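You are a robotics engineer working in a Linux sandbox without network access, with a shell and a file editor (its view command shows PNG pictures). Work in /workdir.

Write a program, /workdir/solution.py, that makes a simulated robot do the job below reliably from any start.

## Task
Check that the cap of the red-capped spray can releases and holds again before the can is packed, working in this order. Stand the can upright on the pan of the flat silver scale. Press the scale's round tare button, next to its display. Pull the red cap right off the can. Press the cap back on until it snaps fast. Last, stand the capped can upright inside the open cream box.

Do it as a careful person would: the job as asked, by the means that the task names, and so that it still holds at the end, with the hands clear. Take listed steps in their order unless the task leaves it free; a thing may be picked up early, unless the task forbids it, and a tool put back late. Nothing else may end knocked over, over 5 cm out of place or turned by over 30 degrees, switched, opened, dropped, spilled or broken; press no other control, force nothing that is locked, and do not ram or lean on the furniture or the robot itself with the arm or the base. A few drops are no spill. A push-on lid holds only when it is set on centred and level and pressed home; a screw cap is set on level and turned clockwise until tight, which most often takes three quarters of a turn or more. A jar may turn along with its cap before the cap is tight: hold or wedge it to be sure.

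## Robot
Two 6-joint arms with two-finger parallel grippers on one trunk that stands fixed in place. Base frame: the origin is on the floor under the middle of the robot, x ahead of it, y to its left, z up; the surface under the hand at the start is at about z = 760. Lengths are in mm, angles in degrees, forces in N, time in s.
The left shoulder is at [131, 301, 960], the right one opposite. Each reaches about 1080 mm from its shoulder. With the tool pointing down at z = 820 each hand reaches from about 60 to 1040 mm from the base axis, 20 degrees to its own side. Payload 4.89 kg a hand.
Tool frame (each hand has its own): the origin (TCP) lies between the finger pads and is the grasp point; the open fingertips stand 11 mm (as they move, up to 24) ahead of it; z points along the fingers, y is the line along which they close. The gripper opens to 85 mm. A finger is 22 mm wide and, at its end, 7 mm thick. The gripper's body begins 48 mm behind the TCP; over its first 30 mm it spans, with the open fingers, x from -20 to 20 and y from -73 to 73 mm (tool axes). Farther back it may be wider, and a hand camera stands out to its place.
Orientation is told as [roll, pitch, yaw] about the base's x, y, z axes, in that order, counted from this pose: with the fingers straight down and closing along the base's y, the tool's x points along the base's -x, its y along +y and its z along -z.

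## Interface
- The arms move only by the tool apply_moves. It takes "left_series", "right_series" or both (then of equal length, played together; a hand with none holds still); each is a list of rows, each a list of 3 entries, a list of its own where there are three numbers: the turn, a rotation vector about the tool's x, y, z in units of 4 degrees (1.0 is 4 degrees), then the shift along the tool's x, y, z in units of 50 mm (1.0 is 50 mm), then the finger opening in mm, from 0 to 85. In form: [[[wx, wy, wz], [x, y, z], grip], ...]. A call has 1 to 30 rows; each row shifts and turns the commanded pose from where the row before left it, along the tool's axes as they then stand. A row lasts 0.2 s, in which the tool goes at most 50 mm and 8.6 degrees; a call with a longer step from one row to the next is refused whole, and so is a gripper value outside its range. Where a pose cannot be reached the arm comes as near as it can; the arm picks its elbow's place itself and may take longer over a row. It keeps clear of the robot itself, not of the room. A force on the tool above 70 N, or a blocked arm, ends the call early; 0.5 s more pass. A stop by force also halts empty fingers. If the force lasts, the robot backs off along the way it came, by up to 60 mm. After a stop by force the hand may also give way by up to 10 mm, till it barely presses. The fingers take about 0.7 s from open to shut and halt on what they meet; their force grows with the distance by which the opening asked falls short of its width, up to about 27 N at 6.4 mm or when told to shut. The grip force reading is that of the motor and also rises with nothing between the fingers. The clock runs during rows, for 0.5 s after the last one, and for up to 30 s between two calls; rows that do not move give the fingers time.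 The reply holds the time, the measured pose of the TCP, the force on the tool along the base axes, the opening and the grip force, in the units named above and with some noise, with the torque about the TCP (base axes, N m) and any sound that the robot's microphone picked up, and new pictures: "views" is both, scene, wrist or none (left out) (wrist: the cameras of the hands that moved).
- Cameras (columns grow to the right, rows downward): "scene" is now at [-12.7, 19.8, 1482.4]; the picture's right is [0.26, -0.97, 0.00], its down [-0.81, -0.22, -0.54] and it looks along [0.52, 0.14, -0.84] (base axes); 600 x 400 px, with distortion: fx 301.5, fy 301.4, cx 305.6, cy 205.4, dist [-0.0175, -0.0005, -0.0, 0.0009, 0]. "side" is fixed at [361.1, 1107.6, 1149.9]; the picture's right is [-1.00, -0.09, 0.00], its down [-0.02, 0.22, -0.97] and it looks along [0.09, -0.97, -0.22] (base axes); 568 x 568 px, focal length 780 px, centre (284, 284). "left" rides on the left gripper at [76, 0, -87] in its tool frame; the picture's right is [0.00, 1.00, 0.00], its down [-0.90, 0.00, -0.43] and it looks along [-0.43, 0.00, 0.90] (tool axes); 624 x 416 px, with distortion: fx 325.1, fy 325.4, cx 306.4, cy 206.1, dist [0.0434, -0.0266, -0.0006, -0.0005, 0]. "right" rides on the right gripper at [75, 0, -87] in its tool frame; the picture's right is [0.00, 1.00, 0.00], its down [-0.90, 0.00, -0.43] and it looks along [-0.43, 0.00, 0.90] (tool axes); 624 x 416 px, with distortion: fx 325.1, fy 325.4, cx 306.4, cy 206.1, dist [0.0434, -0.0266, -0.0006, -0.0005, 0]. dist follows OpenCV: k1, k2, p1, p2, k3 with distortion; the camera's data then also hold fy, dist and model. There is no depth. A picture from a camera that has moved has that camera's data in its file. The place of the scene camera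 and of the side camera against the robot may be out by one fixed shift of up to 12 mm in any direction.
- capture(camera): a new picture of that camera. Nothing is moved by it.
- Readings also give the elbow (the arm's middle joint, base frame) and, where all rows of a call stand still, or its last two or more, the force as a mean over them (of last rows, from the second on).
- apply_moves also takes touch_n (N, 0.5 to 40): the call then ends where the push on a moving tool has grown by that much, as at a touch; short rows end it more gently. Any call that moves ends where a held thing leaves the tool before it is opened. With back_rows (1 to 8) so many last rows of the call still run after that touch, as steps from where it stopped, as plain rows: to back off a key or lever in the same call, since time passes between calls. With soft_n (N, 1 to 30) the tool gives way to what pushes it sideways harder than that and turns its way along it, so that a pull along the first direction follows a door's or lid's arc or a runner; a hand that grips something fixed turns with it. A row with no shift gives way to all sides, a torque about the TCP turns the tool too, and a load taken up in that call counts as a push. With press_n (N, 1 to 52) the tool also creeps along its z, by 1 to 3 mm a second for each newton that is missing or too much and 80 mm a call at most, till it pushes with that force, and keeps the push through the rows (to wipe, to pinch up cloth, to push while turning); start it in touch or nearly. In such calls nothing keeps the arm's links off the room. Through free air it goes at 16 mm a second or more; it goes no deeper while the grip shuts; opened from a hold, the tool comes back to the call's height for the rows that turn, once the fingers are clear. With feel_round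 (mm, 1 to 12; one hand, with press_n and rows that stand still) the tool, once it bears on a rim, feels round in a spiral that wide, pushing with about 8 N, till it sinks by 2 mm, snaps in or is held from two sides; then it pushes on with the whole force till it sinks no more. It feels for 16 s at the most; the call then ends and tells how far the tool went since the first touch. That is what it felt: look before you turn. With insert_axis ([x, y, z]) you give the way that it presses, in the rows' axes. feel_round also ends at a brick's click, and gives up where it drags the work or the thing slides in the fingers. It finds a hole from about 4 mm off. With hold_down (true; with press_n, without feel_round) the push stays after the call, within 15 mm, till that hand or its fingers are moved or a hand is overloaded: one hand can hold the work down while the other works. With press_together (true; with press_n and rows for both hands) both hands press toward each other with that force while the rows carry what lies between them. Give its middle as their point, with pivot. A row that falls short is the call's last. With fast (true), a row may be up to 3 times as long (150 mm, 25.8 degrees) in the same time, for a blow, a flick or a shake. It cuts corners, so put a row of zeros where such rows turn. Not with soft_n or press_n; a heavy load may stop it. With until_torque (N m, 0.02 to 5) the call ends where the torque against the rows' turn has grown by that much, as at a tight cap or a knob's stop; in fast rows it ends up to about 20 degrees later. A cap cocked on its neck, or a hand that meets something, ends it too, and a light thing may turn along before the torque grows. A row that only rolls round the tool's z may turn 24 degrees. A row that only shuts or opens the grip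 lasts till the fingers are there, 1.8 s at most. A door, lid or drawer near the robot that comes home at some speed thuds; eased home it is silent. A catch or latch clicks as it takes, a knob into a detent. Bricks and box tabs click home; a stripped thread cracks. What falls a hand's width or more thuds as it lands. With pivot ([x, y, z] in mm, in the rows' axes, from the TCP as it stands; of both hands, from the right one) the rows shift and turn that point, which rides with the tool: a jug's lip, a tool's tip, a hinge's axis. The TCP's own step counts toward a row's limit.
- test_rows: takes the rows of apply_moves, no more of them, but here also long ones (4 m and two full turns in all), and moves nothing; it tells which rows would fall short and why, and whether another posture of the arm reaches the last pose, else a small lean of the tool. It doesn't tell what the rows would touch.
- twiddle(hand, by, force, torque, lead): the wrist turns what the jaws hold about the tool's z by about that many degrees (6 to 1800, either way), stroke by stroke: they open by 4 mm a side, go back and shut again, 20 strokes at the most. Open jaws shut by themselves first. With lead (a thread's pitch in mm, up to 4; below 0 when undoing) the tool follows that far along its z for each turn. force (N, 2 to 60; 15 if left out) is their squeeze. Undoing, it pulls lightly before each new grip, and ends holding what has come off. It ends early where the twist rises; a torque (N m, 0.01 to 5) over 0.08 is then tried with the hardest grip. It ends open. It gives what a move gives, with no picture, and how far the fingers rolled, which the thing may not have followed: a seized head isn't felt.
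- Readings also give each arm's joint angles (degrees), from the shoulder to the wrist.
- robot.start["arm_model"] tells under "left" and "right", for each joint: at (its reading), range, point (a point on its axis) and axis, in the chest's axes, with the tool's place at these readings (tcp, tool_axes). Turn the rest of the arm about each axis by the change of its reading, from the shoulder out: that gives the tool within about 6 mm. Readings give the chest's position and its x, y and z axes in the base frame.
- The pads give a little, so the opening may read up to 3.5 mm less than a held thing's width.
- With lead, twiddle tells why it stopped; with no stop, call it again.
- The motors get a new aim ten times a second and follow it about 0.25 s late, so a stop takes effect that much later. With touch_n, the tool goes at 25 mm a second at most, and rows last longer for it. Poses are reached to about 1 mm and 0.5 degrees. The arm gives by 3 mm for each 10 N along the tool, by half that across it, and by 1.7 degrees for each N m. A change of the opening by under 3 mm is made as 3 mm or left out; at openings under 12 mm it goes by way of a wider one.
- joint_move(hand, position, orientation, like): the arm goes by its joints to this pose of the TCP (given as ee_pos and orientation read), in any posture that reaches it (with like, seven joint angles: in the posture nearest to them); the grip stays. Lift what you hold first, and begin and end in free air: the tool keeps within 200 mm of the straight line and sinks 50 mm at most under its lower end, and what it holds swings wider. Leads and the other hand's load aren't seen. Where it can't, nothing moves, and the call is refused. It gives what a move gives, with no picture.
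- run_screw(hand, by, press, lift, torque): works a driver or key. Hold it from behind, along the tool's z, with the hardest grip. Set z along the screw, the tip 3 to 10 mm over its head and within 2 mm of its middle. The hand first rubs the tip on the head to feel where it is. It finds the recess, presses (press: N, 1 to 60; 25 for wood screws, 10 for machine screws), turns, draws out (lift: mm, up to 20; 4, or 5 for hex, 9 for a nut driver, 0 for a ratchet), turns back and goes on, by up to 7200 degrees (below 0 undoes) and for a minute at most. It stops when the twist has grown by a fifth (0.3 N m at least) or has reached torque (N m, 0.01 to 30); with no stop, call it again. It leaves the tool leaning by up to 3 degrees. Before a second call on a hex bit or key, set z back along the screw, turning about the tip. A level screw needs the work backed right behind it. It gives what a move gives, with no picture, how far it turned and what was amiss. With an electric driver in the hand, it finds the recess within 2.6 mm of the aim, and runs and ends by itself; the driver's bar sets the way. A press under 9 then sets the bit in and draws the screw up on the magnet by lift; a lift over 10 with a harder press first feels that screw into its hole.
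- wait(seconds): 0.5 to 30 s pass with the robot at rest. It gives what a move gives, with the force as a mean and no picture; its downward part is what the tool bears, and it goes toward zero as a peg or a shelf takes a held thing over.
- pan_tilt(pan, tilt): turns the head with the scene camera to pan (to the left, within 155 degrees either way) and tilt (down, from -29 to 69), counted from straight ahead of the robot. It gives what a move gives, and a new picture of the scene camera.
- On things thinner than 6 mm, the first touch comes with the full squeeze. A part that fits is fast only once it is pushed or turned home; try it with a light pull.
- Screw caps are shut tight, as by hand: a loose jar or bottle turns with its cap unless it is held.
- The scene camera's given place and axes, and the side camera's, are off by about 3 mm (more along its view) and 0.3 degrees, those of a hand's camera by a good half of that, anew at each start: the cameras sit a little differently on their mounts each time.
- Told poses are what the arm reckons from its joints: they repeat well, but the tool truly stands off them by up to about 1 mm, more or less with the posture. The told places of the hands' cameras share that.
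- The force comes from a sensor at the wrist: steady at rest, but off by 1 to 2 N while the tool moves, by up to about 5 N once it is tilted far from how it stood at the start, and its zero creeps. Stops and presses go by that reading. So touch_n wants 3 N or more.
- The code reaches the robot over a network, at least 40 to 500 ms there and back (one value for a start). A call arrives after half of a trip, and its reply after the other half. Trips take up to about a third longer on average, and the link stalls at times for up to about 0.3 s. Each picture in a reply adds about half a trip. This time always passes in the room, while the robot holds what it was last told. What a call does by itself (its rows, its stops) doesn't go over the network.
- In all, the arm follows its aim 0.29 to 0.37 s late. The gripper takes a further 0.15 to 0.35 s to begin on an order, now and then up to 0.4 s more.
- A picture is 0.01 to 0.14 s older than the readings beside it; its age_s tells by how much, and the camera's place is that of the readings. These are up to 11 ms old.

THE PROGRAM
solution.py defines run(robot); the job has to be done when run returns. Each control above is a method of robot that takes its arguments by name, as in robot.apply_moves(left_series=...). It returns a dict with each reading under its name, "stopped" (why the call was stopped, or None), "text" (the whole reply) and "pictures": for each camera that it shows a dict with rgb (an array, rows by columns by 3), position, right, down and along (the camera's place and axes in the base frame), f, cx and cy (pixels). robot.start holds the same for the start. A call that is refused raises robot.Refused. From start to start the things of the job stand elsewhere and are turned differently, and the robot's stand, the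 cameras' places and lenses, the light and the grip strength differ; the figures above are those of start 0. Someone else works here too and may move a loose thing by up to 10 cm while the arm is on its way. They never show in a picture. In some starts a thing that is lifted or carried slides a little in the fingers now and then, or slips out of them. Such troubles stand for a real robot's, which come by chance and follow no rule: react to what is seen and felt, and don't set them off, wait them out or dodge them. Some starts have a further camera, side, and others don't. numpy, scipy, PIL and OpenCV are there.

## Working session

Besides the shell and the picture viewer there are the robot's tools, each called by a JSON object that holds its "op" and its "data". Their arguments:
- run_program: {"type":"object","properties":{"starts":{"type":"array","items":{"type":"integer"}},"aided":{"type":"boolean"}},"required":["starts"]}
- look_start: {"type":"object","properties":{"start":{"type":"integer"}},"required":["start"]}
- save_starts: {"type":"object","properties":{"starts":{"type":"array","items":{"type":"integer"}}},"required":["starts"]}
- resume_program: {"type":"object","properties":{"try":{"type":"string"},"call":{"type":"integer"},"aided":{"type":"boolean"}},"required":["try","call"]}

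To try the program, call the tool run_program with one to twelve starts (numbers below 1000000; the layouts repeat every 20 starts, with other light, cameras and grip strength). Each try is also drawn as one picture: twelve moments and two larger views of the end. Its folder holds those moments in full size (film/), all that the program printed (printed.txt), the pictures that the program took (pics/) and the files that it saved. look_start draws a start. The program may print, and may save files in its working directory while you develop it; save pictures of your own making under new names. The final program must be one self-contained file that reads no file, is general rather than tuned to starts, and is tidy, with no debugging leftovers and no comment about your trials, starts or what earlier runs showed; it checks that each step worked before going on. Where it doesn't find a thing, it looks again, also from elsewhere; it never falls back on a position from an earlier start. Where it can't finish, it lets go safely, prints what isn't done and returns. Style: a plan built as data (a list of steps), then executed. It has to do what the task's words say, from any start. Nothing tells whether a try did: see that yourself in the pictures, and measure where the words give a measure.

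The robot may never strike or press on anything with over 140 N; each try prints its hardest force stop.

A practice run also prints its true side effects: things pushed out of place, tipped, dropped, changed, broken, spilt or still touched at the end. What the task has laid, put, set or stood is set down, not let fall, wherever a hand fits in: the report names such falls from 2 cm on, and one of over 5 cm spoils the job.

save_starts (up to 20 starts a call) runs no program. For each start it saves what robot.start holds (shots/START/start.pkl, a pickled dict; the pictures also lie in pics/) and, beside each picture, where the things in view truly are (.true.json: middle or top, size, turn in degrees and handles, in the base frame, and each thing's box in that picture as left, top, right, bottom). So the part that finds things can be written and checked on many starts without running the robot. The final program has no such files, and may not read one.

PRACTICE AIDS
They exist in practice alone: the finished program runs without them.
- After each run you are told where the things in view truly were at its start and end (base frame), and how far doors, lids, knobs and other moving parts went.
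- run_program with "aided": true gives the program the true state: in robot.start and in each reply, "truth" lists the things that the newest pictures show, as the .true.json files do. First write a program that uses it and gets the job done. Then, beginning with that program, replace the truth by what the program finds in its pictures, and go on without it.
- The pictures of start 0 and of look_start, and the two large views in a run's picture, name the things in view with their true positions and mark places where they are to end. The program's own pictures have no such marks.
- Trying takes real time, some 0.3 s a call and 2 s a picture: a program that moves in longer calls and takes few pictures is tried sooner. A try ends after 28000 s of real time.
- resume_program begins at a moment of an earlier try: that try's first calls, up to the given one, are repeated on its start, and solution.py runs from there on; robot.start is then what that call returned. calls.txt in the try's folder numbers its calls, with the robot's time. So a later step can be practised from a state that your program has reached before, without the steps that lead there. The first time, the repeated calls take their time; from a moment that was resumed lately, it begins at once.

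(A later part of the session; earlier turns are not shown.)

{"op": "run_program", "data": {"starts": [43,56,50,51,52,53]}}

```text
start 43: the program ran to its end; ended at 256 s after 126 calls; force stops 0; side effects: none; picture: runs/034_start43/film.png
truly, at the start (base frame, mm): penetrating oil can middle [363.0, 116.0, 841.0], turned -39.0 degrees; kitchen scale pan top [518.0, 320.0, 778.0], turned -90.0 degrees; kitchen scale tare button middle [414.0, 265.0, 779.0], slid to -0.0 (shut 0.0, open 2.0); A-marked box top [467.0, -251.0, 763.0], turned -21.0 degrees; A-marked box front latch middle [335.0, -202.0, 911.0], turned to 165.0 degrees (shut 0.0, open 165.0); lid middle [363.0, 116.0, 913.0], turned -39.0 degrees; grey latch tongue middle [326.0, -198.0, 904.0], turned to 0.0 degrees (shut 0.0, open 20.0); kitchen scale middle [500.0, 320.0, 769.0], turned -90.0 degrees; A-marked box middle [467.0, -251.0, 848.0], turned -21.0 degrees; A-marked box rear latch middle [599.0, -300.0, 911.0], turned to 165.0 degrees (shut 0.0, open 165.0); grey latch tongue middle [608.0, -304.0, 904.0], turned to 0.0 degrees (shut 0.0, open 20.0)
truly, at the end (base frame, mm): penetrating oil can middle [466.0, -253.0, 844.0], turned 17.0 degrees; kitchen scale pan top [518.0, 320.0, 778.0], turned -90.0 degrees; kitchen scale tare button middle [414.0, 265.0, 779.0], slid to -0.0 (shut 0.0, open 2.0); lid middle [466.0, -253.0, 916.0], turned 16.0 degrees; A-marked box rear latch middle [599.0, -300.0, 911.0], turned to 165.0 degrees (shut 0.0, open 165.0); grey latch tongue middle [608.0, -304.0, 904.0], turned to 0.0 degrees (shut 0.0, open 20.0); A-marked box middle [467.0, -251.0, 848.0], turned -20.0 degrees; A-marked box front latch middle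 [335.0, -202.0, 911.0], turned to 165.0 degrees (shut 0.0, open 165.0); grey latch tongue middle [326.0, -198.0, 904.0], turned to 0.0 degrees (shut 0.0, open 20.0); kitchen scale middle [500.0, 320.0, 769.0], turned -90.0 degrees
truly, parts that move: kitchen scale tare button slides from 0 (shut) to 2 (open) mm: -0 at the start, -0 to 1.5 on the way, -0 at the end; A-marked box front latch turns from 0 (shut) to 165 (open) degrees: 165 at the start, 165 to 165 on the way, 165 at the end; grey latch tongue turns from 0 (shut) to 20 (open) degrees: 0 at the start, 0 to 0 on the way, 0 at the end; A-marked box rear latch turns from 0 (shut) to 165 (open) degrees: 165 at the start, 165 to 165 on the way, 165 at the end; grey latch tongue turns from 0 (shut) to 20 (open) degrees: 0 at the start, 0 to 0 on the way, 0 at the end; collar grip turns from 0 (shut) to 40 (open) degrees: -0 at the start, -0 to -0 on the way, -0 at the end; collar grip turns from 0 (shut) to 40 (open) degrees: -0 at the start, -0 to -0 on the way, -0 at the end; collar grip turns from 0 (shut) to 40 (open) degrees: -0 at the start, -0 to -0 on the way, -0 at the end
Done: the capped can stands in the box.

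start 56: the program ran to its end; ended at 244 s after 129 calls; force stops 0; side effects: none; picture: runs/034_start56/film.png
truly, at the start (base frame, mm): penetrating oil can middle [301.0, 185.0, 841.0], turned -173.0 degrees; kitchen scale pan top [518.0, 320.0, 778.0], turned -90.0 degrees; kitchen scale tare button middle [414.0, 265.0, 779.0], slid to -0.0 (shut 0.0, open 2.0); A-marked box top [534.0, -63.0, 763.0], turned 10.0 degrees; A-marked box middle [534.0, -63.0, 848.0], turned 10.0 degrees; A-marked box front latch middle [396.0, -89.0, 911.0], turned to 165.0 degrees (shut 0.0, open 165.0); grey latch tongue middle [386.0, -90.0, 904.0], turned to 0.0 degrees (shut 0.0, open 20.0); lid middle [301.0, 185.0, 913.0], turned -173.0 degrees; kitchen scale middle [500.0, 320.0, 769.0], turned -90.0 degrees; grey strap end middle [877.0, -106.0, 771.0], turned to -0.0 degrees (shut 0.0, open 33.0)
truly, at the end (base frame, mm): penetrating oil can middle [536.0, -62.0, 844.0], turned -88.0 degrees; kitchen scale pan top [518.0, 320.0, 778.0], turned -90.0 degrees; kitchen scale tare button middle [414.0, 265.0, 779.0], slid to -0.0 (shut 0.0, open 2.0); kitchen scale middle [500.0, 320.0, 769.0], turned -90.0 degrees
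truly, parts that move: kitchen scale tare button slides from 0 (shut) to 2 (open) mm: -0 at the start, -0 to 1.2 on the way, -0 at the end; A-marked box front latch turns from 0 (shut) to 165 (open) degrees: 165 at the start, 165 to 165 on the way, 165 at the end; grey latch tongue turns from 0 (shut) to 20 (open) degrees: 0 at the start, 0 to 0 on the way, 0 at the end; grey strap end turns from 0 (shut) to 33 (open) degrees: -0 at the start, -0 to -0 on the way, -0 at the end; A-marked box rear latch turns from 0 (shut) to 165 (open) degrees: 165 at the start, 165 to 165 on the way, 165 at the end; grey latch tongue turns from 0 (shut) to 20 (open) degrees: 0 at the start, 0 to 0 on the way, 0 at the end; grey latch tongue turns from 0 (shut) to 20 (open) degrees: 0 at the start, 0 to 0 on the way, 0 at the end; A-marked box lid handle slides from 0 (shut) to 22 (open) mm: -0 at the start, -0 to -0 on the way, -0 at the end
Done: the capped can stands in the box.

start 50: the program ran to its end; ended at 288 s after 144 calls; force stops 0; side effects: none; picture: runs/034_start50/film.png
truly, at the start (base frame, mm): penetrating oil can middle [239.0, -156.0, 841.0], turned -86.0 degrees; kitchen scale pan top [518.0, 220.0, 778.0], turned -90.0 degrees; kitchen scale tare button middle [414.0, 165.0, 779.0], slid to -0.0 (shut 0.0, open 2.0); A-marked box top [563.0, -287.0, 763.0], turned 162.0 degrees; A-marked box front latch middle [697.0, -331.0, 911.0], turned to 165.0 degrees (shut 0.0, open 165.0); grey latch tongue middle [706.0, -334.0, 904.0], turned to 0.0 degrees (shut 0.0, open 20.0); A-marked box middle [563.0, -287.0, 848.0], turned 162.0 degrees; A-marked box rear latch middle [429.0, -243.0, 911.0], turned to 165.0 degrees (shut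 0.0, open 165.0); grey latch tongue middle [420.0, -240.0, 904.0], turned to 0.0 degrees (shut 0.0, open 20.0); kitchen scale middle [500.0, 220.0, 769.0], turned -90.0 degrees; loading pin middle [840.0, 220.0, 855.0], turned -70.0 degrees; collar grip middle [831.0, -483.0, 775.0], turned to -0.0 degrees (shut 0.0, open 40.0); collar grip middle [846.0, -512.0, 802.0], turned to -0.0 degrees (shut 0.0, open 40.0); spring collar middle [826.0, -520.0, 791.0], turned 163.0 degrees; spring collar middle [827.0, -507.0, 771.0], turned -134.0 degrees; grey strap end middle [877.0, -206.0, 771.0], turned to -0.0 degrees (shut 0.0, open 33.0)
truly, at the end (base frame, mm): penetrating oil can middle [563.0, -292.0, 844.0], turned 1.0 degrees; kitchen scale pan top [518.0, 220.0, 778.0], turned -90.0 degrees; kitchen scale tare button middle [414.0, 165.0, 779.0], slid to -0.0 (shut 0.0, open 2.0); lid middle [563.0, -292.0, 916.0], turned -3.0 degrees; A-marked box rear latch middle [429.0, -243.0, 911.0], turned to 165.0 degrees (shut 0.0, open 165.0); grey latch tongue middle [420.0, -240.0, 904.0], turned to 0.0 degrees (shut 0.0, open 20.0); A-marked box front latch middle [697.0, -331.0, 911.0], turned to 165.0 degrees (shut 0.0, open 165.0); A-marked box middle [563.0, -287.0, 848.0], turned 162.0 degrees; grey latch tongue middle [706.0, -334.0, 904.0], turned to 0.0 degrees (shut 0.0, open 20.0)
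truly, parts that move: kitchen scale tare button slides from 0 (shut) to 2 (open) mm: -0 at the start, -0 to 1.5 on the way, -0 at the end; A-marked box front latch turns from 0 (shut) to 165 (open) degrees: 165 at the start, 165 to 165 on the way, 165 at the end; grey latch tongue turns from 0 (shut) to 20 (open) degrees: 0 at the start, 0 to 0 on the way, 0 at the end; A-marked box rear latch turns from 0 (shut) to 165 (open) degrees: 165 at the start, 165 to 165 on the way, 165 at the end; grey latch tongue turns from 0 (shut) to 20 (open) degrees: 0 at the start, 0 to 0 on the way, 0 at the end; collar grip turns from 0 (shut) to 40 (open) degrees: -0 at the start, -0 to -0 on the way, -0 at the end; collar grip turns from 0 (shut) to 40 (open) degrees: -0 at the start, -0 to -0 on the way, -0 at the end; grey strap end turns from 0 (shut) to 33 (open) degrees: -0 at the start, -0 to -0 on the way, -0 at the end
stand the can on the scale's pan: the left hand lost what it held
Done: the capped can stands in the box.

start 51: the program ran to its end; ended at 254 s after 134 calls; force stops 0; side effects: none; picture: runs/034_start51/film.png
truly, at the start (base frame, mm): penetrating oil can middle [463.0, -53.0, 841.0], turned -39.0 degrees; kitchen scale pan top [518.0, 320.0, 778.0], turned -90.0 degrees; kitchen scale tare button middle [414.0, 265.0, 779.0], slid to -0.0 (shut 0.0, open 2.0); A-marked box front latch middle [620.0, -427.0, 911.0], turned to 165.0 degrees (shut 0.0, open 165.0); grey latch tongue middle [628.0, -433.0, 904.0], turned to 0.0 degrees (shut 0.0, open 20.0); lid middle [463.0, -53.0, 913.0], turned -39.0 degrees; A-marked box middle [502.0, -351.0, 848.0], turned 147.0 degrees; kitchen scale middle [500.0, 320.0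, 769.0], turned -90.0 degrees; A-marked box rear latch middle [384.0, -275.0, 911.0], turned to 165.0 degrees (shut 0.0, open 165.0); collar grip middle [846.0, -412.0, 802.0], turned to -0.0 degrees (shut 0.0, open 40.0); grey latch tongue middle [376.0, -270.0, 904.0], turned to 0.0 degrees (shut 0.0, open 20.0); spring collar middle [826.0, -420.0, 791.0], turned 163.0 degrees; collar grip middle [831.0, -383.0, 775.0], turned to -0.0 degrees (shut 0.0, open 40.0); spring collar middle [827.0, -407.0, 771.0], turned -134.0 degrees; collar grip middle [810.0, -502.0, 775.0], turned to -0.0 degrees (shut 0.0, open 40.0); collar grip middle [844.0, -515.0, 795.0], turned to -0.0 degrees (shut 0.0, open 40.0)
truly, at the end (base frame, mm): penetrating oil can middle [503.0, -359.0, 844.0], turned 11.0 degrees; kitchen scale pan top [518.0, 320.0, 778.0], turned -90.0 degrees; kitchen scale tare button middle [414.0, 265.0, 779.0], slid to -0.0 (shut 0.0, open 2.0); lid middle [503.0, -359.0, 916.0], turned 11.0 degrees; A-marked box front latch middle [620.0, -427.0, 911.0], turned to 165.0 degrees (shut 0.0, open 165.0); grey latch tongue middle [628.0, -433.0, 904.0], turned to 0.0 degrees (shut 0.0, open 20.0); A-marked box rear latch middle [384.0, -275.0, 911.0], turned to 165.0 degrees (shut 0.0, open 165.0); A-marked box middle [502.0, -351.0, 848.0], turned 147.0 degrees; grey latch tongue middle [376.0, -270.0, 904.0], turned to 0.0 degrees (shut 0.0, open 20.0); kitchen scale middle [500.0, 320.0, 769.0], turned -90.0 degrees
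truly, parts that move: kitchen scale tare button slides from 0 (shut) to 2 (open) mm: -0 at the start, -0 to 1.5 on the way, -0 at the end; A-marked box front latch turns from 0 (shut) to 165 (open) degrees: 165 at the start, 165 to 165 on the way, 165 at the end; grey latch tongue turns from 0 (shut) to 20 (open) degrees: 0 at the start, 0 to 0 on the way, 0 at the end; A-marked box rear latch turns from 0 (shut) to 165 (open) degrees: 165 at the start, 165 to 165 on the way, 165 at the end; collar grip turns from 0 (shut) to 40 (open) degrees: -0 at the start, -0 to -0 on the way, -0 at the end; grey latch tongue turns from 0 (shut) to 20 (open) degrees: 0 at the start, 0 to 0 on the way, 0 at the end; collar grip turns from 0 (shut) to 40 (open) degrees: -0 at the start, -0 to -0 on the way, -0 at the end; collar grip turns from 0 (shut) to 40 (open) degrees: -0 at the start, -0 to -0 on the way, -0 at the end
Done: the capped can stands in the box.

start 52: the program ran to its end; ended at 273 s after 125 calls; force stops 0; side effects: none; picture: runs/034_start52/film.png
truly, at the start (base frame, mm): penetrating oil can middle [417.0, -163.0, 841.0], turned 4.0 degrees; kitchen scale pan top [518.0, 220.0, 778.0], turned -90.0 degrees; kitchen scale tare button middle [414.0, 165.0, 779.0], slid to -0.0 (shut 0.0, open 2.0); A-marked box top [469.0, -421.0, 763.0], turned -41.0 degrees; A-marked box front latch middle [363.0, -328.0, 911.0], turned to 165.0 degrees (shut 0.0, open 165.0); A-marked box rear latch middle [575.0, -514.0, 911.0], turned to 165.0 degrees (shut 0.0, open 165.0); grey latch tongue middle [356.0, -322.0, 904.0], turned to 0.0 degrees (shut 0.0, open 20.0); grey latch tongue middle [582.0, -520.0, 904.0], turned to 0.0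 degrees (shut 0.0, open 20.0); lid middle [417.0, -163.0, 913.0], turned 4.0 degrees; A-marked box middle [469.0, -421.0, 848.0], turned -41.0 degrees; kitchen scale middle [500.0, 220.0, 769.0], turned -90.0 degrees; loading pin middle [840.0, 220.0, 855.0], turned -70.0 degrees
truly, at the end (base frame, mm): penetrating oil can middle [471.0, -423.0, 844.0], turned 60.0 degrees; kitchen scale pan top [518.0, 220.0, 778.0], turned -90.0 degrees; kitchen scale tare button middle [414.0, 165.0, 779.0], slid to -0.0 (shut 0.0, open 2.0); lid middle [471.0, -423.0, 916.0], turned 60.0 degrees; A-marked box rear latch middle [575.0, -514.0, 911.0], turned to 165.0 degrees (shut 0.0, open 165.0); grey latch tongue middle [582.0, -520.0, 904.0], turned to 0.0 degrees (shut 0.0, open 20.0); A-marked box front latch middle [363.0, -328.0, 911.0], turned to 165.0 degrees (shut 0.0, open 165.0); A-marked box middle [469.0, -421.0, 848.0], turned -41.0 degrees; grey latch tongue middle [356.0, -322.0, 904.0], turned to 0.0 degrees (shut 0.0, open 20.0)
truly, parts that move: kitchen scale tare button slides from 0 (shut) to 2 (open) mm: -0 at the start, -0 to 1 on the way, -0 at the end; A-marked box front latch turns from 0 (shut) to 165 (open) degrees: 165 at the start, 165 to 165 on the way, 165 at the end; A-marked box rear latch turns from 0 (shut) to 165 (open) degrees: 165 at the start, 165 to 165 on the way, 165 at the end; grey latch tongue turns from 0 (shut) to 20 (open) degrees: 0 at the start, 0 to 0 on the way, 0 at the end; grey latch tongue turns from 0 (shut) to 20 (open) degrees: 0 at the start, 0 to 0 on the way, 0 at the end; grey strap end turns from 0 (shut) to 33 (open) degrees: -0 at the start, -0 to -0 on the way, -0 at the end; grey latch tongue turns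 from 0 (shut) to 20 (open) degrees: 0 at the start, 0 to 0 on the way, 0 at the end; collar grip turns from 0 (shut) to 40 (open) degrees: -0 at the start, -0 to -0 on the way, -0 at the end
Done: the capped can stands in the box.

start 53: the program ran to its end; ended at 219 s after 124 calls; force stops 0; side effects: none; picture: runs/034_start53/film.png
truly, at the start (base frame, mm): penetrating oil can middle [379.0, -183.0, 841.0], turned 157.0 degrees; kitchen scale pan top [518.0, 220.0, 778.0], turned -90.0 degrees; kitchen scale tare button middle [414.0, 165.0, 779.0], slid to -0.0 (shut 0.0, open 2.0); A-marked box top [512.0, -411.0, 763.0], turned -49.0 degrees; grey latch tongue middle [612.0, -524.0, 904.0], turned to 0.0 degrees (shut 0.0, open 20.0); A-marked box front latch middle [419.0, -306.0, 911.0], turned to 165.0 degrees (shut 0.0, open 165.0); A-marked box middle [512.0, -411.0, 848.0], turned -49.0 degrees; grey latch tongue middle [412.0, -298.0, 904.0], turned to 0.0 degrees (shut 0.0, open 20.0); lid middle [379.0, -183.0, 913.0], turned 157.0 degrees; kitchen scale middle [500.0, 220.0, 769.0], turned -90.0 degrees; collar grip middle [846.0, -512.0, 802.0], turned to -0.0 degrees (shut 0.0, open 40.0); collar grip middle [831.0, -483.0, 775.0], turned to -0.0 degrees (shut 0.0, open 40.0); spring collar middle [826.0, -520.0, 791.0], turned 163.0 degrees; spring collar middle [827.0, -507.0, 771.0], turned -134.0 degrees; loading pin middle [840.0, 220.0, 855.0], turned -70.0 degrees; grey strap end middle [877.0, -206.0, 771.0], turned to -0.0 degrees (shut 0.0, open 33.0)
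truly, at the end (base frame, mm): penetrating oil can middle [514.0, -413.0, 844.0], turned -150.0 degrees; kitchen scale pan top [518.0, 220.0, 778.0], turned -90.0 degrees; kitchen scale tare button middle [414.0, 165.0, 779.0], slid to -0.0 (shut 0.0, open 2.0); lid middle [514.0, -413.0, 916.0], turned -149.0 degrees; grey latch tongue middle [612.0, -524.0, 904.0], turned to 0.0 degrees (shut 0.0, open 20.0); A-marked box front latch middle [419.0, -306.0, 911.0], turned to 165.0 degrees (shut 0.0, open 165.0); A-marked box middle [512.0, -411.0, 848.0], turned -49.0 degrees; grey latch tongue middle [412.0, -298.0, 904.0], turned to 0.0 degrees (shut 0.0, open 20.0)
truly, parts that move: kitchen scale tare button slides from 0 (shut) to 2 (open) mm: -0 at the start, -0 to 1.1 on the way, -0 at the end; grey latch tongue turns from 0 (shut) to 20 (open) degrees: 0 at the start, 0 to 0 on the way, 0 at the end; A-marked box front latch turns from 0 (shut) to 165 (open) degrees: 165 at the start, 165 to 165 on the way, 165 at the end; grey latch tongue turns from 0 (shut) to 20 (open) degrees: 0 at the start, 0 to 0 on the way, 0 at the end; collar grip turns from 0 (shut) to 40 (open) degrees: -0 at the start, -0 to -0 on the way, -0 at the end; collar grip turns from 0 (shut) to 40 (open) degrees: -0 at the start, -0 to -0 on the way, -0 at the end; grey strap end turns from 0 (shut) to 33 (open) degrees: -0 at the start, -0 to -0 on the way, -0 at the end; grey latch tongue turns from 0 (shut) to 20 (open) degrees: 0 at the start, 0 to 0 on the way, 0 at the end
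Done: the capped can stands in the box.
```

```bash
cd /workdir && ls && wc -l src/*.py && awk 'length>108 {print FILENAME": "FNR}' src/*.py; cat build.sh; grep -oE 'heard: [a-z]+|shows_zero +\w+' runs/034_*/log.txt | sort | uniq -c
```

```text
base.py
build.sh
calib.py
dev.py
ev.py
exp1.py
exp2.py
final_a.py
forces.py
kin.py
lg.py
logs.py
m.py
mk.sh
mont.py
pics
pics.py
runs
shots
solution.py
spy.py
src
src_v1
src_v2
src_v3
src_v4
src_v5
start0
t_43.py
t_btn.py
t_can.py
t_conf.py
t_ds.py
t_ds2.py
t_ds3.py
t_ds4.py
t_flat.py
t_grip.py
t_grip2.py
t_held.py
t_lie.py
t_mask.py
t_ov.py
t_pan.py
t_reach.py
t_sc.py
t_slide.py
t_spot.py
t_sv.py
truth.py
v
x
   88 src/00_head.py
   41 src/10_view.py
  143 src/20_flat.py
   16 src/25_panel.py
  214 src/30_can.py
  331 src/40_hand.py
  704 src/50_job.py
 1537 total
#!/bin/bash
cd /workdir; cat src/*.py > solution.py; [ "$1" = final ] || cat spy.py >> solution.py
[ -n "$2" ] && cat "$2" >> solution.py
python3 -c "import ast;ast.parse(open('solution.py').read())" && wc -l solution.py
      1 runs/034_start43/log.txt:heard: click
      1 runs/034_start43/log.txt:heard: pop
      1 runs/034_start43/log.txt:heard: snap
      1 runs/034_start43/log.txt:shows_zero  True
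      1 runs/034_start50/log.txt:heard: click
      1 runs/034_start50/log.txt:heard: pop
      1 runs/034_start50/log.txt:heard: snap
      1 runs/034_start50/log.txt:shows_zero  True
      1 runs/034_start51/log.txt:heard: click
      1 runs/034_start51/log.txt:heard: pop
      1 runs/034_start51/log.txt:heard: snap
      1 runs/034_start51/log.txt:shows_zero  True
      1 runs/034_start52/log.txt:heard: click
      1 runs/034_start52/log.txt:heard: pop
      1 runs/034_start52/log.txt:heard: snap
      1 runs/034_start52/log.txt:shows_zero  True
      1 runs/034_start53/log.txt:heard: click
      1 runs/034_start53/log.txt:heard: pop
      1 runs/034_start53/log.txt:heard: snap
      1 runs/034_start53/log.txt:shows_zero  True
      1 runs/034_start56/log.txt:heard: click
      1 runs/034_start56/log.txt:heard: pop
      1 runs/034_start56/log.txt:heard: snap
      1 runs/034_start56/log.txt:shows_zero  True
```

```bash
cd /workdir && cat src/00_head.py src/10_view.py src/20_flat.py
```

```text
"""Weigh, tare, uncap, recap and pack a spray can with a two-armed robot.

The left hand stands the can on the scale, presses the tare button and holds the can's body.
The right hand pulls the cap off, presses it home again and stands the can in the box.
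Lengths are in mm, angles in degrees and forces in N; places are in the robot's base frame.
"""
from collections import namedtuple
from contextlib import suppress
from functools import partial
from itertools import cycle, product

import cv2
import numpy as np
from scipy.optimize import least_squares
from scipy.spatial.transform import Rotation

# The things of the job.
TABLE_Z = 760.0
CAN_RADIUS, CAN_HEIGHT, CAP_HEIGHT = 33.0, 176.0, 46.0
PAN_Z, BOX_FLOOR_Z, RIM_Z = TABLE_Z + 18, TABLE_Z + 3, TABLE_Z + 177
Outline = namedtuple("Outline", "length width corner z")
SCALE = Outline(219.0, 169.0, 19.0, PAN_Z)
BOX = Outline(276.0, 197.0, 37.0, RIM_Z - 2)
BOX_LIP, BOX_TAPER = 10.0, 18.0
LATCH_REACH, LATCH_Z = (158.0, 45.0), RIM_Z - 55
PAN_AT, DISPLAY_AT, BUTTON_AT = (18.0, 0.0), (-85.5, 0.0), (-85.5, -55.0)
BUTTON_RADIUS, BUTTON_Z = 9.0, PAN_Z + 3
WORK_MIDDLE, WORK_REACH, MOVED_REACH = (500.0, 0.0), 600.0, 130.0

UP = np.array([0.0, 0.0, 1.0])


# ---------------------------------------------------------------- geometry

def turn(axes, degrees):
    return Rotation.from_euler(axes, degrees, degrees=True).as_matrix()


def heading(degrees):
    return np.array([np.cos(np.radians(degrees)), np.sin(np.radians(degrees)), 0.0])


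def bearing(vector):
    return float(np.degrees(np.arctan2(vector[1], vector[0])))


def wrap(degrees, period=360.0):
    return (degrees + period / 2) % period - period / 2


def unit(vector):
    return vector / np.linalg.norm(vector)


def at(point, z):
    return np.array([point[0], point[1], z], float)


def flat_distance(a, b):
    return float(np.hypot(a[0] - b[0], a[1] - b[1]))


class Flat(namedtuple("Flat", "x y yaw shape score")):
    """A level rounded rectangle: the scale's plate or the box's rim."""

    @property
    def middle(self):
        return np.array([self.x, self.y, self.shape.z])

    def point(self, local):
        local = np.asarray(local, float)
        return (self.middle + local[..., :1] * heading(self.yaw)
                + local[..., 1:2] * heading(self.yaw + 90))

    def local(self, point):
        offset = np.asarray(point, float)[..., :2] - (self.x, self.y)
        return offset @ turn("z", self.yaw)[:2, :2]

    def gap(self, point):
        """Level distance of points from the outline, below zero inside it."""
        core = np.array(self.shape[:2]) / 2 - self.shape.corner
        beyond = np.abs(self.local(point)) - core
        return (np.linalg.norm(np.maximum(beyond, 0), axis=-1)
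                + np.minimum(beyond.max(axis=-1), 0) - self.shape.corner)


# ---------------------------------------------------------------- seeing

class View:
    """A picture together with the geometry of the camera that took it."""

    def __init__(self, picture):
        self.rgb = np.ascontiguousarray(picture["rgb"], dtype=np.uint8)
        self.origin = np.array(picture["position"], float)
        self.axes = np.array([picture[k] for k in ("right", "down", "along")], float)
        self.focal = np.array([picture["f"], picture.get("fy", picture["f"])], float)
        self.centre = np.array([picture["cx"], picture["cy"]], float)
        self.dist = np.array(picture.get("dist", np.zeros(5)), float)
        self.size = np.array(self.rgb.shape[1::-1])

    def project(self, points):
        """Pixels of base-frame points; what lies behind the camera lands far outside."""
        local = (np.asarray(points, float) - self.origin) @ self.axes.T
        depth = np.maximum(local[..., 2], 1.0)
        x, y = local[..., 0] / depth, local[..., 1] / depth
        k1, k2, p1, p2, k3 = self.dist
        r2 = np.minimum(x * x + y * y, 2.5)
        gain = 1 + r2 * (k1 + r2 * (k2 + r2 * k3))
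        x, y = np.clip(x, -8, 8), np.clip(y, -8, 8)
        u = x * gain + 2 * p1 * x * y + p2 * (r2 + 2 * x * x)
        v = y * gain + 2 * p2 * x * y + p1 * (r2 + 2 * y * y)
        return np.stack([u, v], -1) * self.focal + self.centre - 0.5

    def at_height(self, pixel, z):
        """The point at height z that is seen at this pixel."""
        plain = (np.asarray(pixel, float) + 0.5 - self.centre) / self.focal
        x, y = cv2.undistortPoints(plain.reshape(1, 1, 2), np.eye(3), self.dist).ravel()
        ray = np.array([x, y, 1.0]) @ self.axes
        return self.origin + ray * (z - self.origin[2]) / min(ray[2], -1e-3)

    def sees(self, points, margin=2):
        pixels = self.project(points)
        return np.all((pixels >= margin) & (pixels <= self.size - 1 - margin), axis=-1)

    def sample(self, image, points):
        """Values of an image of this view at a two-dimensional array of points."""
        pixels = self.project(points).astype(np.float32)
        return cv2.remap(image, pixels[..., 0], pixels[..., 1], cv2.INTER_LINEAR,
                         borderMode=cv2.BORDER_REPLICATE)


def outline_points(shape, spacing=9.0):
    """Points round a rounded rectangle, in its own frame, and their inward normals."""
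    half = np.array(shape[:2]) / 2 - shape.corner
    points, normals = [], []
    for side in range(4):
        out, along = heading(90 * side)[:2], heading(90 * side + 90)[:2]
        depth, reach = half[side % 2], half[1 - side % 2]
        for s in np.linspace(-reach, reach, int(2 * reach / spacing) + 1):
            points.append(out * (depth + shape.corner) + along * s)
            normals.append(-out)
        for angle in (22.5, 45.0, 67.5):
            radial = heading(90 * side + angle)[:2]
            points.append(out * depth + along * reach + radial * shape.corner)
            normals.append(-radial)
    return np.array(points), np.array(normals)


def brightness(view):
    """Logarithmic brightness with the worktop's specks taken out."""
    grey = cv2.GaussianBlur(view.rgb[..., :2].mean(axis=2).astype(np.float32), (0, 0), 0.6)
    grey = cv2.morphologyEx(grey, cv2.MORPH_OPEN, np.ones((3, 3), np.uint8))
    return np.log(grey + 25)


def outline_candidates(view, bright, shape, near, reach, yaws=range(0, 180, 3), count=4, cell=3.0):
    """The best places and turns of a light outline on a darker ground, seen from straight above."""
    pad = int(np.hypot(shape.length, shape.width) / 2 / cell) + 2
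    span = np.arange(-int(reach / cell) - pad, int(reach / cell) + pad + 1) * cell
    grid = np.stack(np.broadcast_arrays(near[0] + span[None], near[1] + span[:, None], shape.z), -1)
    plan = cv2.GaussianBlur(view.sample(bright, grid), (0, 0), 1.3)
    slope = np.stack(np.gradient(plan)[::-1])
    size = np.hypot(*slope) + 1e-6
    slope *= np.tanh(size / 0.08) / size * view.sees(grid, 4)
    points, normals = outline_points(shape)
    inner = len(span) - 2 * pad
    best, best_yaw = np.full((inner, inner), -1.0), np.zeros((inner, inner))
    for yaw in yaws:
        spin = turn("z", yaw)[:2, :2].T
        total = np.zeros((inner, inner), np.float32)
        for (i, j), normal in zip(np.rint(points @ spin / cell).astype(int) + pad,
                                  (normals @ spin).astype(np.float32)):
            window = slope[:, j:j + inner, i:i + inner]
            total += normal[0] * window[0] + normal[1] * window[1]
        best_yaw[total > best] = yaw
        best = np.maximum(best, total)
    found = []
    for _ in range(count):
        j, i = np.unravel_index(best.argmax(), best.shape)
        found.append(Flat(*grid[j + pad, i + pad, :2], best_yaw[j, i], shape, 0.0))
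        best[max(j - 6, 0):j + 7, max(i - 6, 0):i + 7] = -2
    return found


def fit_outline(view, bright, flat):
    """Settle an outline on the picture's edges; its score is the share of it that lies on one."""
    points, normals = outline_points(flat.shape, 5.0)
    pixel = np.linalg.norm(flat.middle - view.origin) / view.focal[0]
    for reach in (10.0, 5.0, 3.0):
        steps = np.arange(-reach - pixel, reach + pixel + 0.01, 0.25)
        across = points[:, None] + steps[:, None] * normals[:, None]
        rise = (view.sample(bright, flat.point(across + 1.2 * pixel * normals[:, None]))
                - view.sample(bright, flat.point(across - 1.2 * pixel * normals[:, None])))
        peak = rise.argmax(axis=1)
        edge = ((rise.max(axis=1) > 0.1) & (peak > 0) & (peak < len(steps) - 1)
                & view.sees(flat.point(points), 5))
        if edge.sum() < 20:
            return flat._replace(score=0.0)
        seen = flat.point(across[np.arange(len(points)), peak])[edge]
        fit = least_squares(lambda p: Flat(*p, flat.shape, 0).gap(seen), flat[:3],
                            loss="cauchy", f_scale=pixel)
        flat = Flat(*fit.x, flat.shape, np.sum(np.abs(fit.fun) < 1.5 + pixel) / len(points))
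    return flat


def patch(view, image, flat, centre, half, cell=0.5):
    """An upright cut-out of the scale's plate; rows run along its x, columns along its y."""
    x, y = (np.arange(-h, h + 0.01, cell) + c for h, c in zip(half, centre))
    return view.sample(image, flat.point(np.stack(np.meshgrid(x, y, indexing="ij"), -1)))


def find_button(view, scale, reach):
    """The middle of the tare button: a dark disc within reach of where it is due. Or None."""
    cell, half = 0.5, BUTTON_RADIUS + 3 + reach
    top = scale._replace(shape=SCALE._replace(z=BUTTON_Z - 1))
    if not view.sees(top.point(BUTTON_AT), 8):
        return None
    grey = np.log(view.rgb.mean(axis=2).astype(np.float32) + 25)
    cut = cv2.GaussianBlur(patch(view, grey, top, BUTTON_AT, (half, half), cell), (0, 0), 1.0)
    pad = int((BUTTON_RADIUS + 3) / cell)
    inner = len(cut) - 2 * pad

    def ring(radius):
        shifts = np.rint([heading(a)[:2] * radius / cell for a in range(0, 360, 15)]).astype(int) + pad
        return np.array([cut[i:i + inner, j:j + inner] for i, j in shifts])

    step = ring(BUTTON_RADIUS + 1.5) - ring(BUTTON_RADIUS - 1.5)
    closed = np.percentile(step, 25, axis=0) > 0.085
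    if not closed.any():
        return None
    score = closed * (np.tanh(step / 0.3) + 0.1 * step).mean(axis=0)
    index = np.unravel_index(score.argmax(), score.shape)
    return at(top.point(BUTTON_AT + (np.array(index) + pad) * cell - half), BUTTON_Z)


def find_scale(view, near, reach):
    """The scale, with its x pointing away from the end that has the button, or None."""
    bright = brightness(view)
    guesses = outline_candidates(view, bright, SCALE, near, reach)
    fits = (fit_outline(view, bright, guess) for guess in guesses)
    for flat in sorted(fits, key=lambda fit: -fit.score):
        for scale in (flat, flat._replace(yaw=flat.yaw - 180)):
            if scale.score >= 0.55 and find_button(view, scale, 3.0) is not None:
                return scale
    return None


def find_box(view, near, reach):
    """The box's rim, or None."""
    bright = brightness(view)
    found = []
    for guess in outline_candidates(view, bright, BOX, near, reach):
        box = fit_outline(view, bright, guess)
        points, normals = outline_points(BOX)
        rim = box.point(points + 5 * normals)
        rim = rim[view.sees(rim)]
        if box.score >= 0.5 and len(rim):
            red, green, blue = np.median(view.sample(view.rgb, rim[None])[0], axis=0)
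            if green > 70 and blue < 1.25 * red:
                found.append(box)
    return max(found, key=lambda b: b.score) if found else None


def find_moved(view, flat):
    """Where a partly hidden scale or box is now, if it has clearly been moved; else None."""
    bright = brightness(view)
    yaws = flat.yaw + np.arange(-30, 31, 3)
    guesses = outline_candidates(view, bright, flat.shape, flat.middle, MOVED_REACH, yaws)
    unmoved, *fits = (fit_outline(view, bright, guess) for guess in (flat, *guesses))
    best = max(fits, key=lambda fit: fit.score)
    best = best if best.score > unmoved.score + 0.05 else unmoved
    return best if best.score > 0.2 and flat_distance(best.middle, flat.middle) > 15 else None
```

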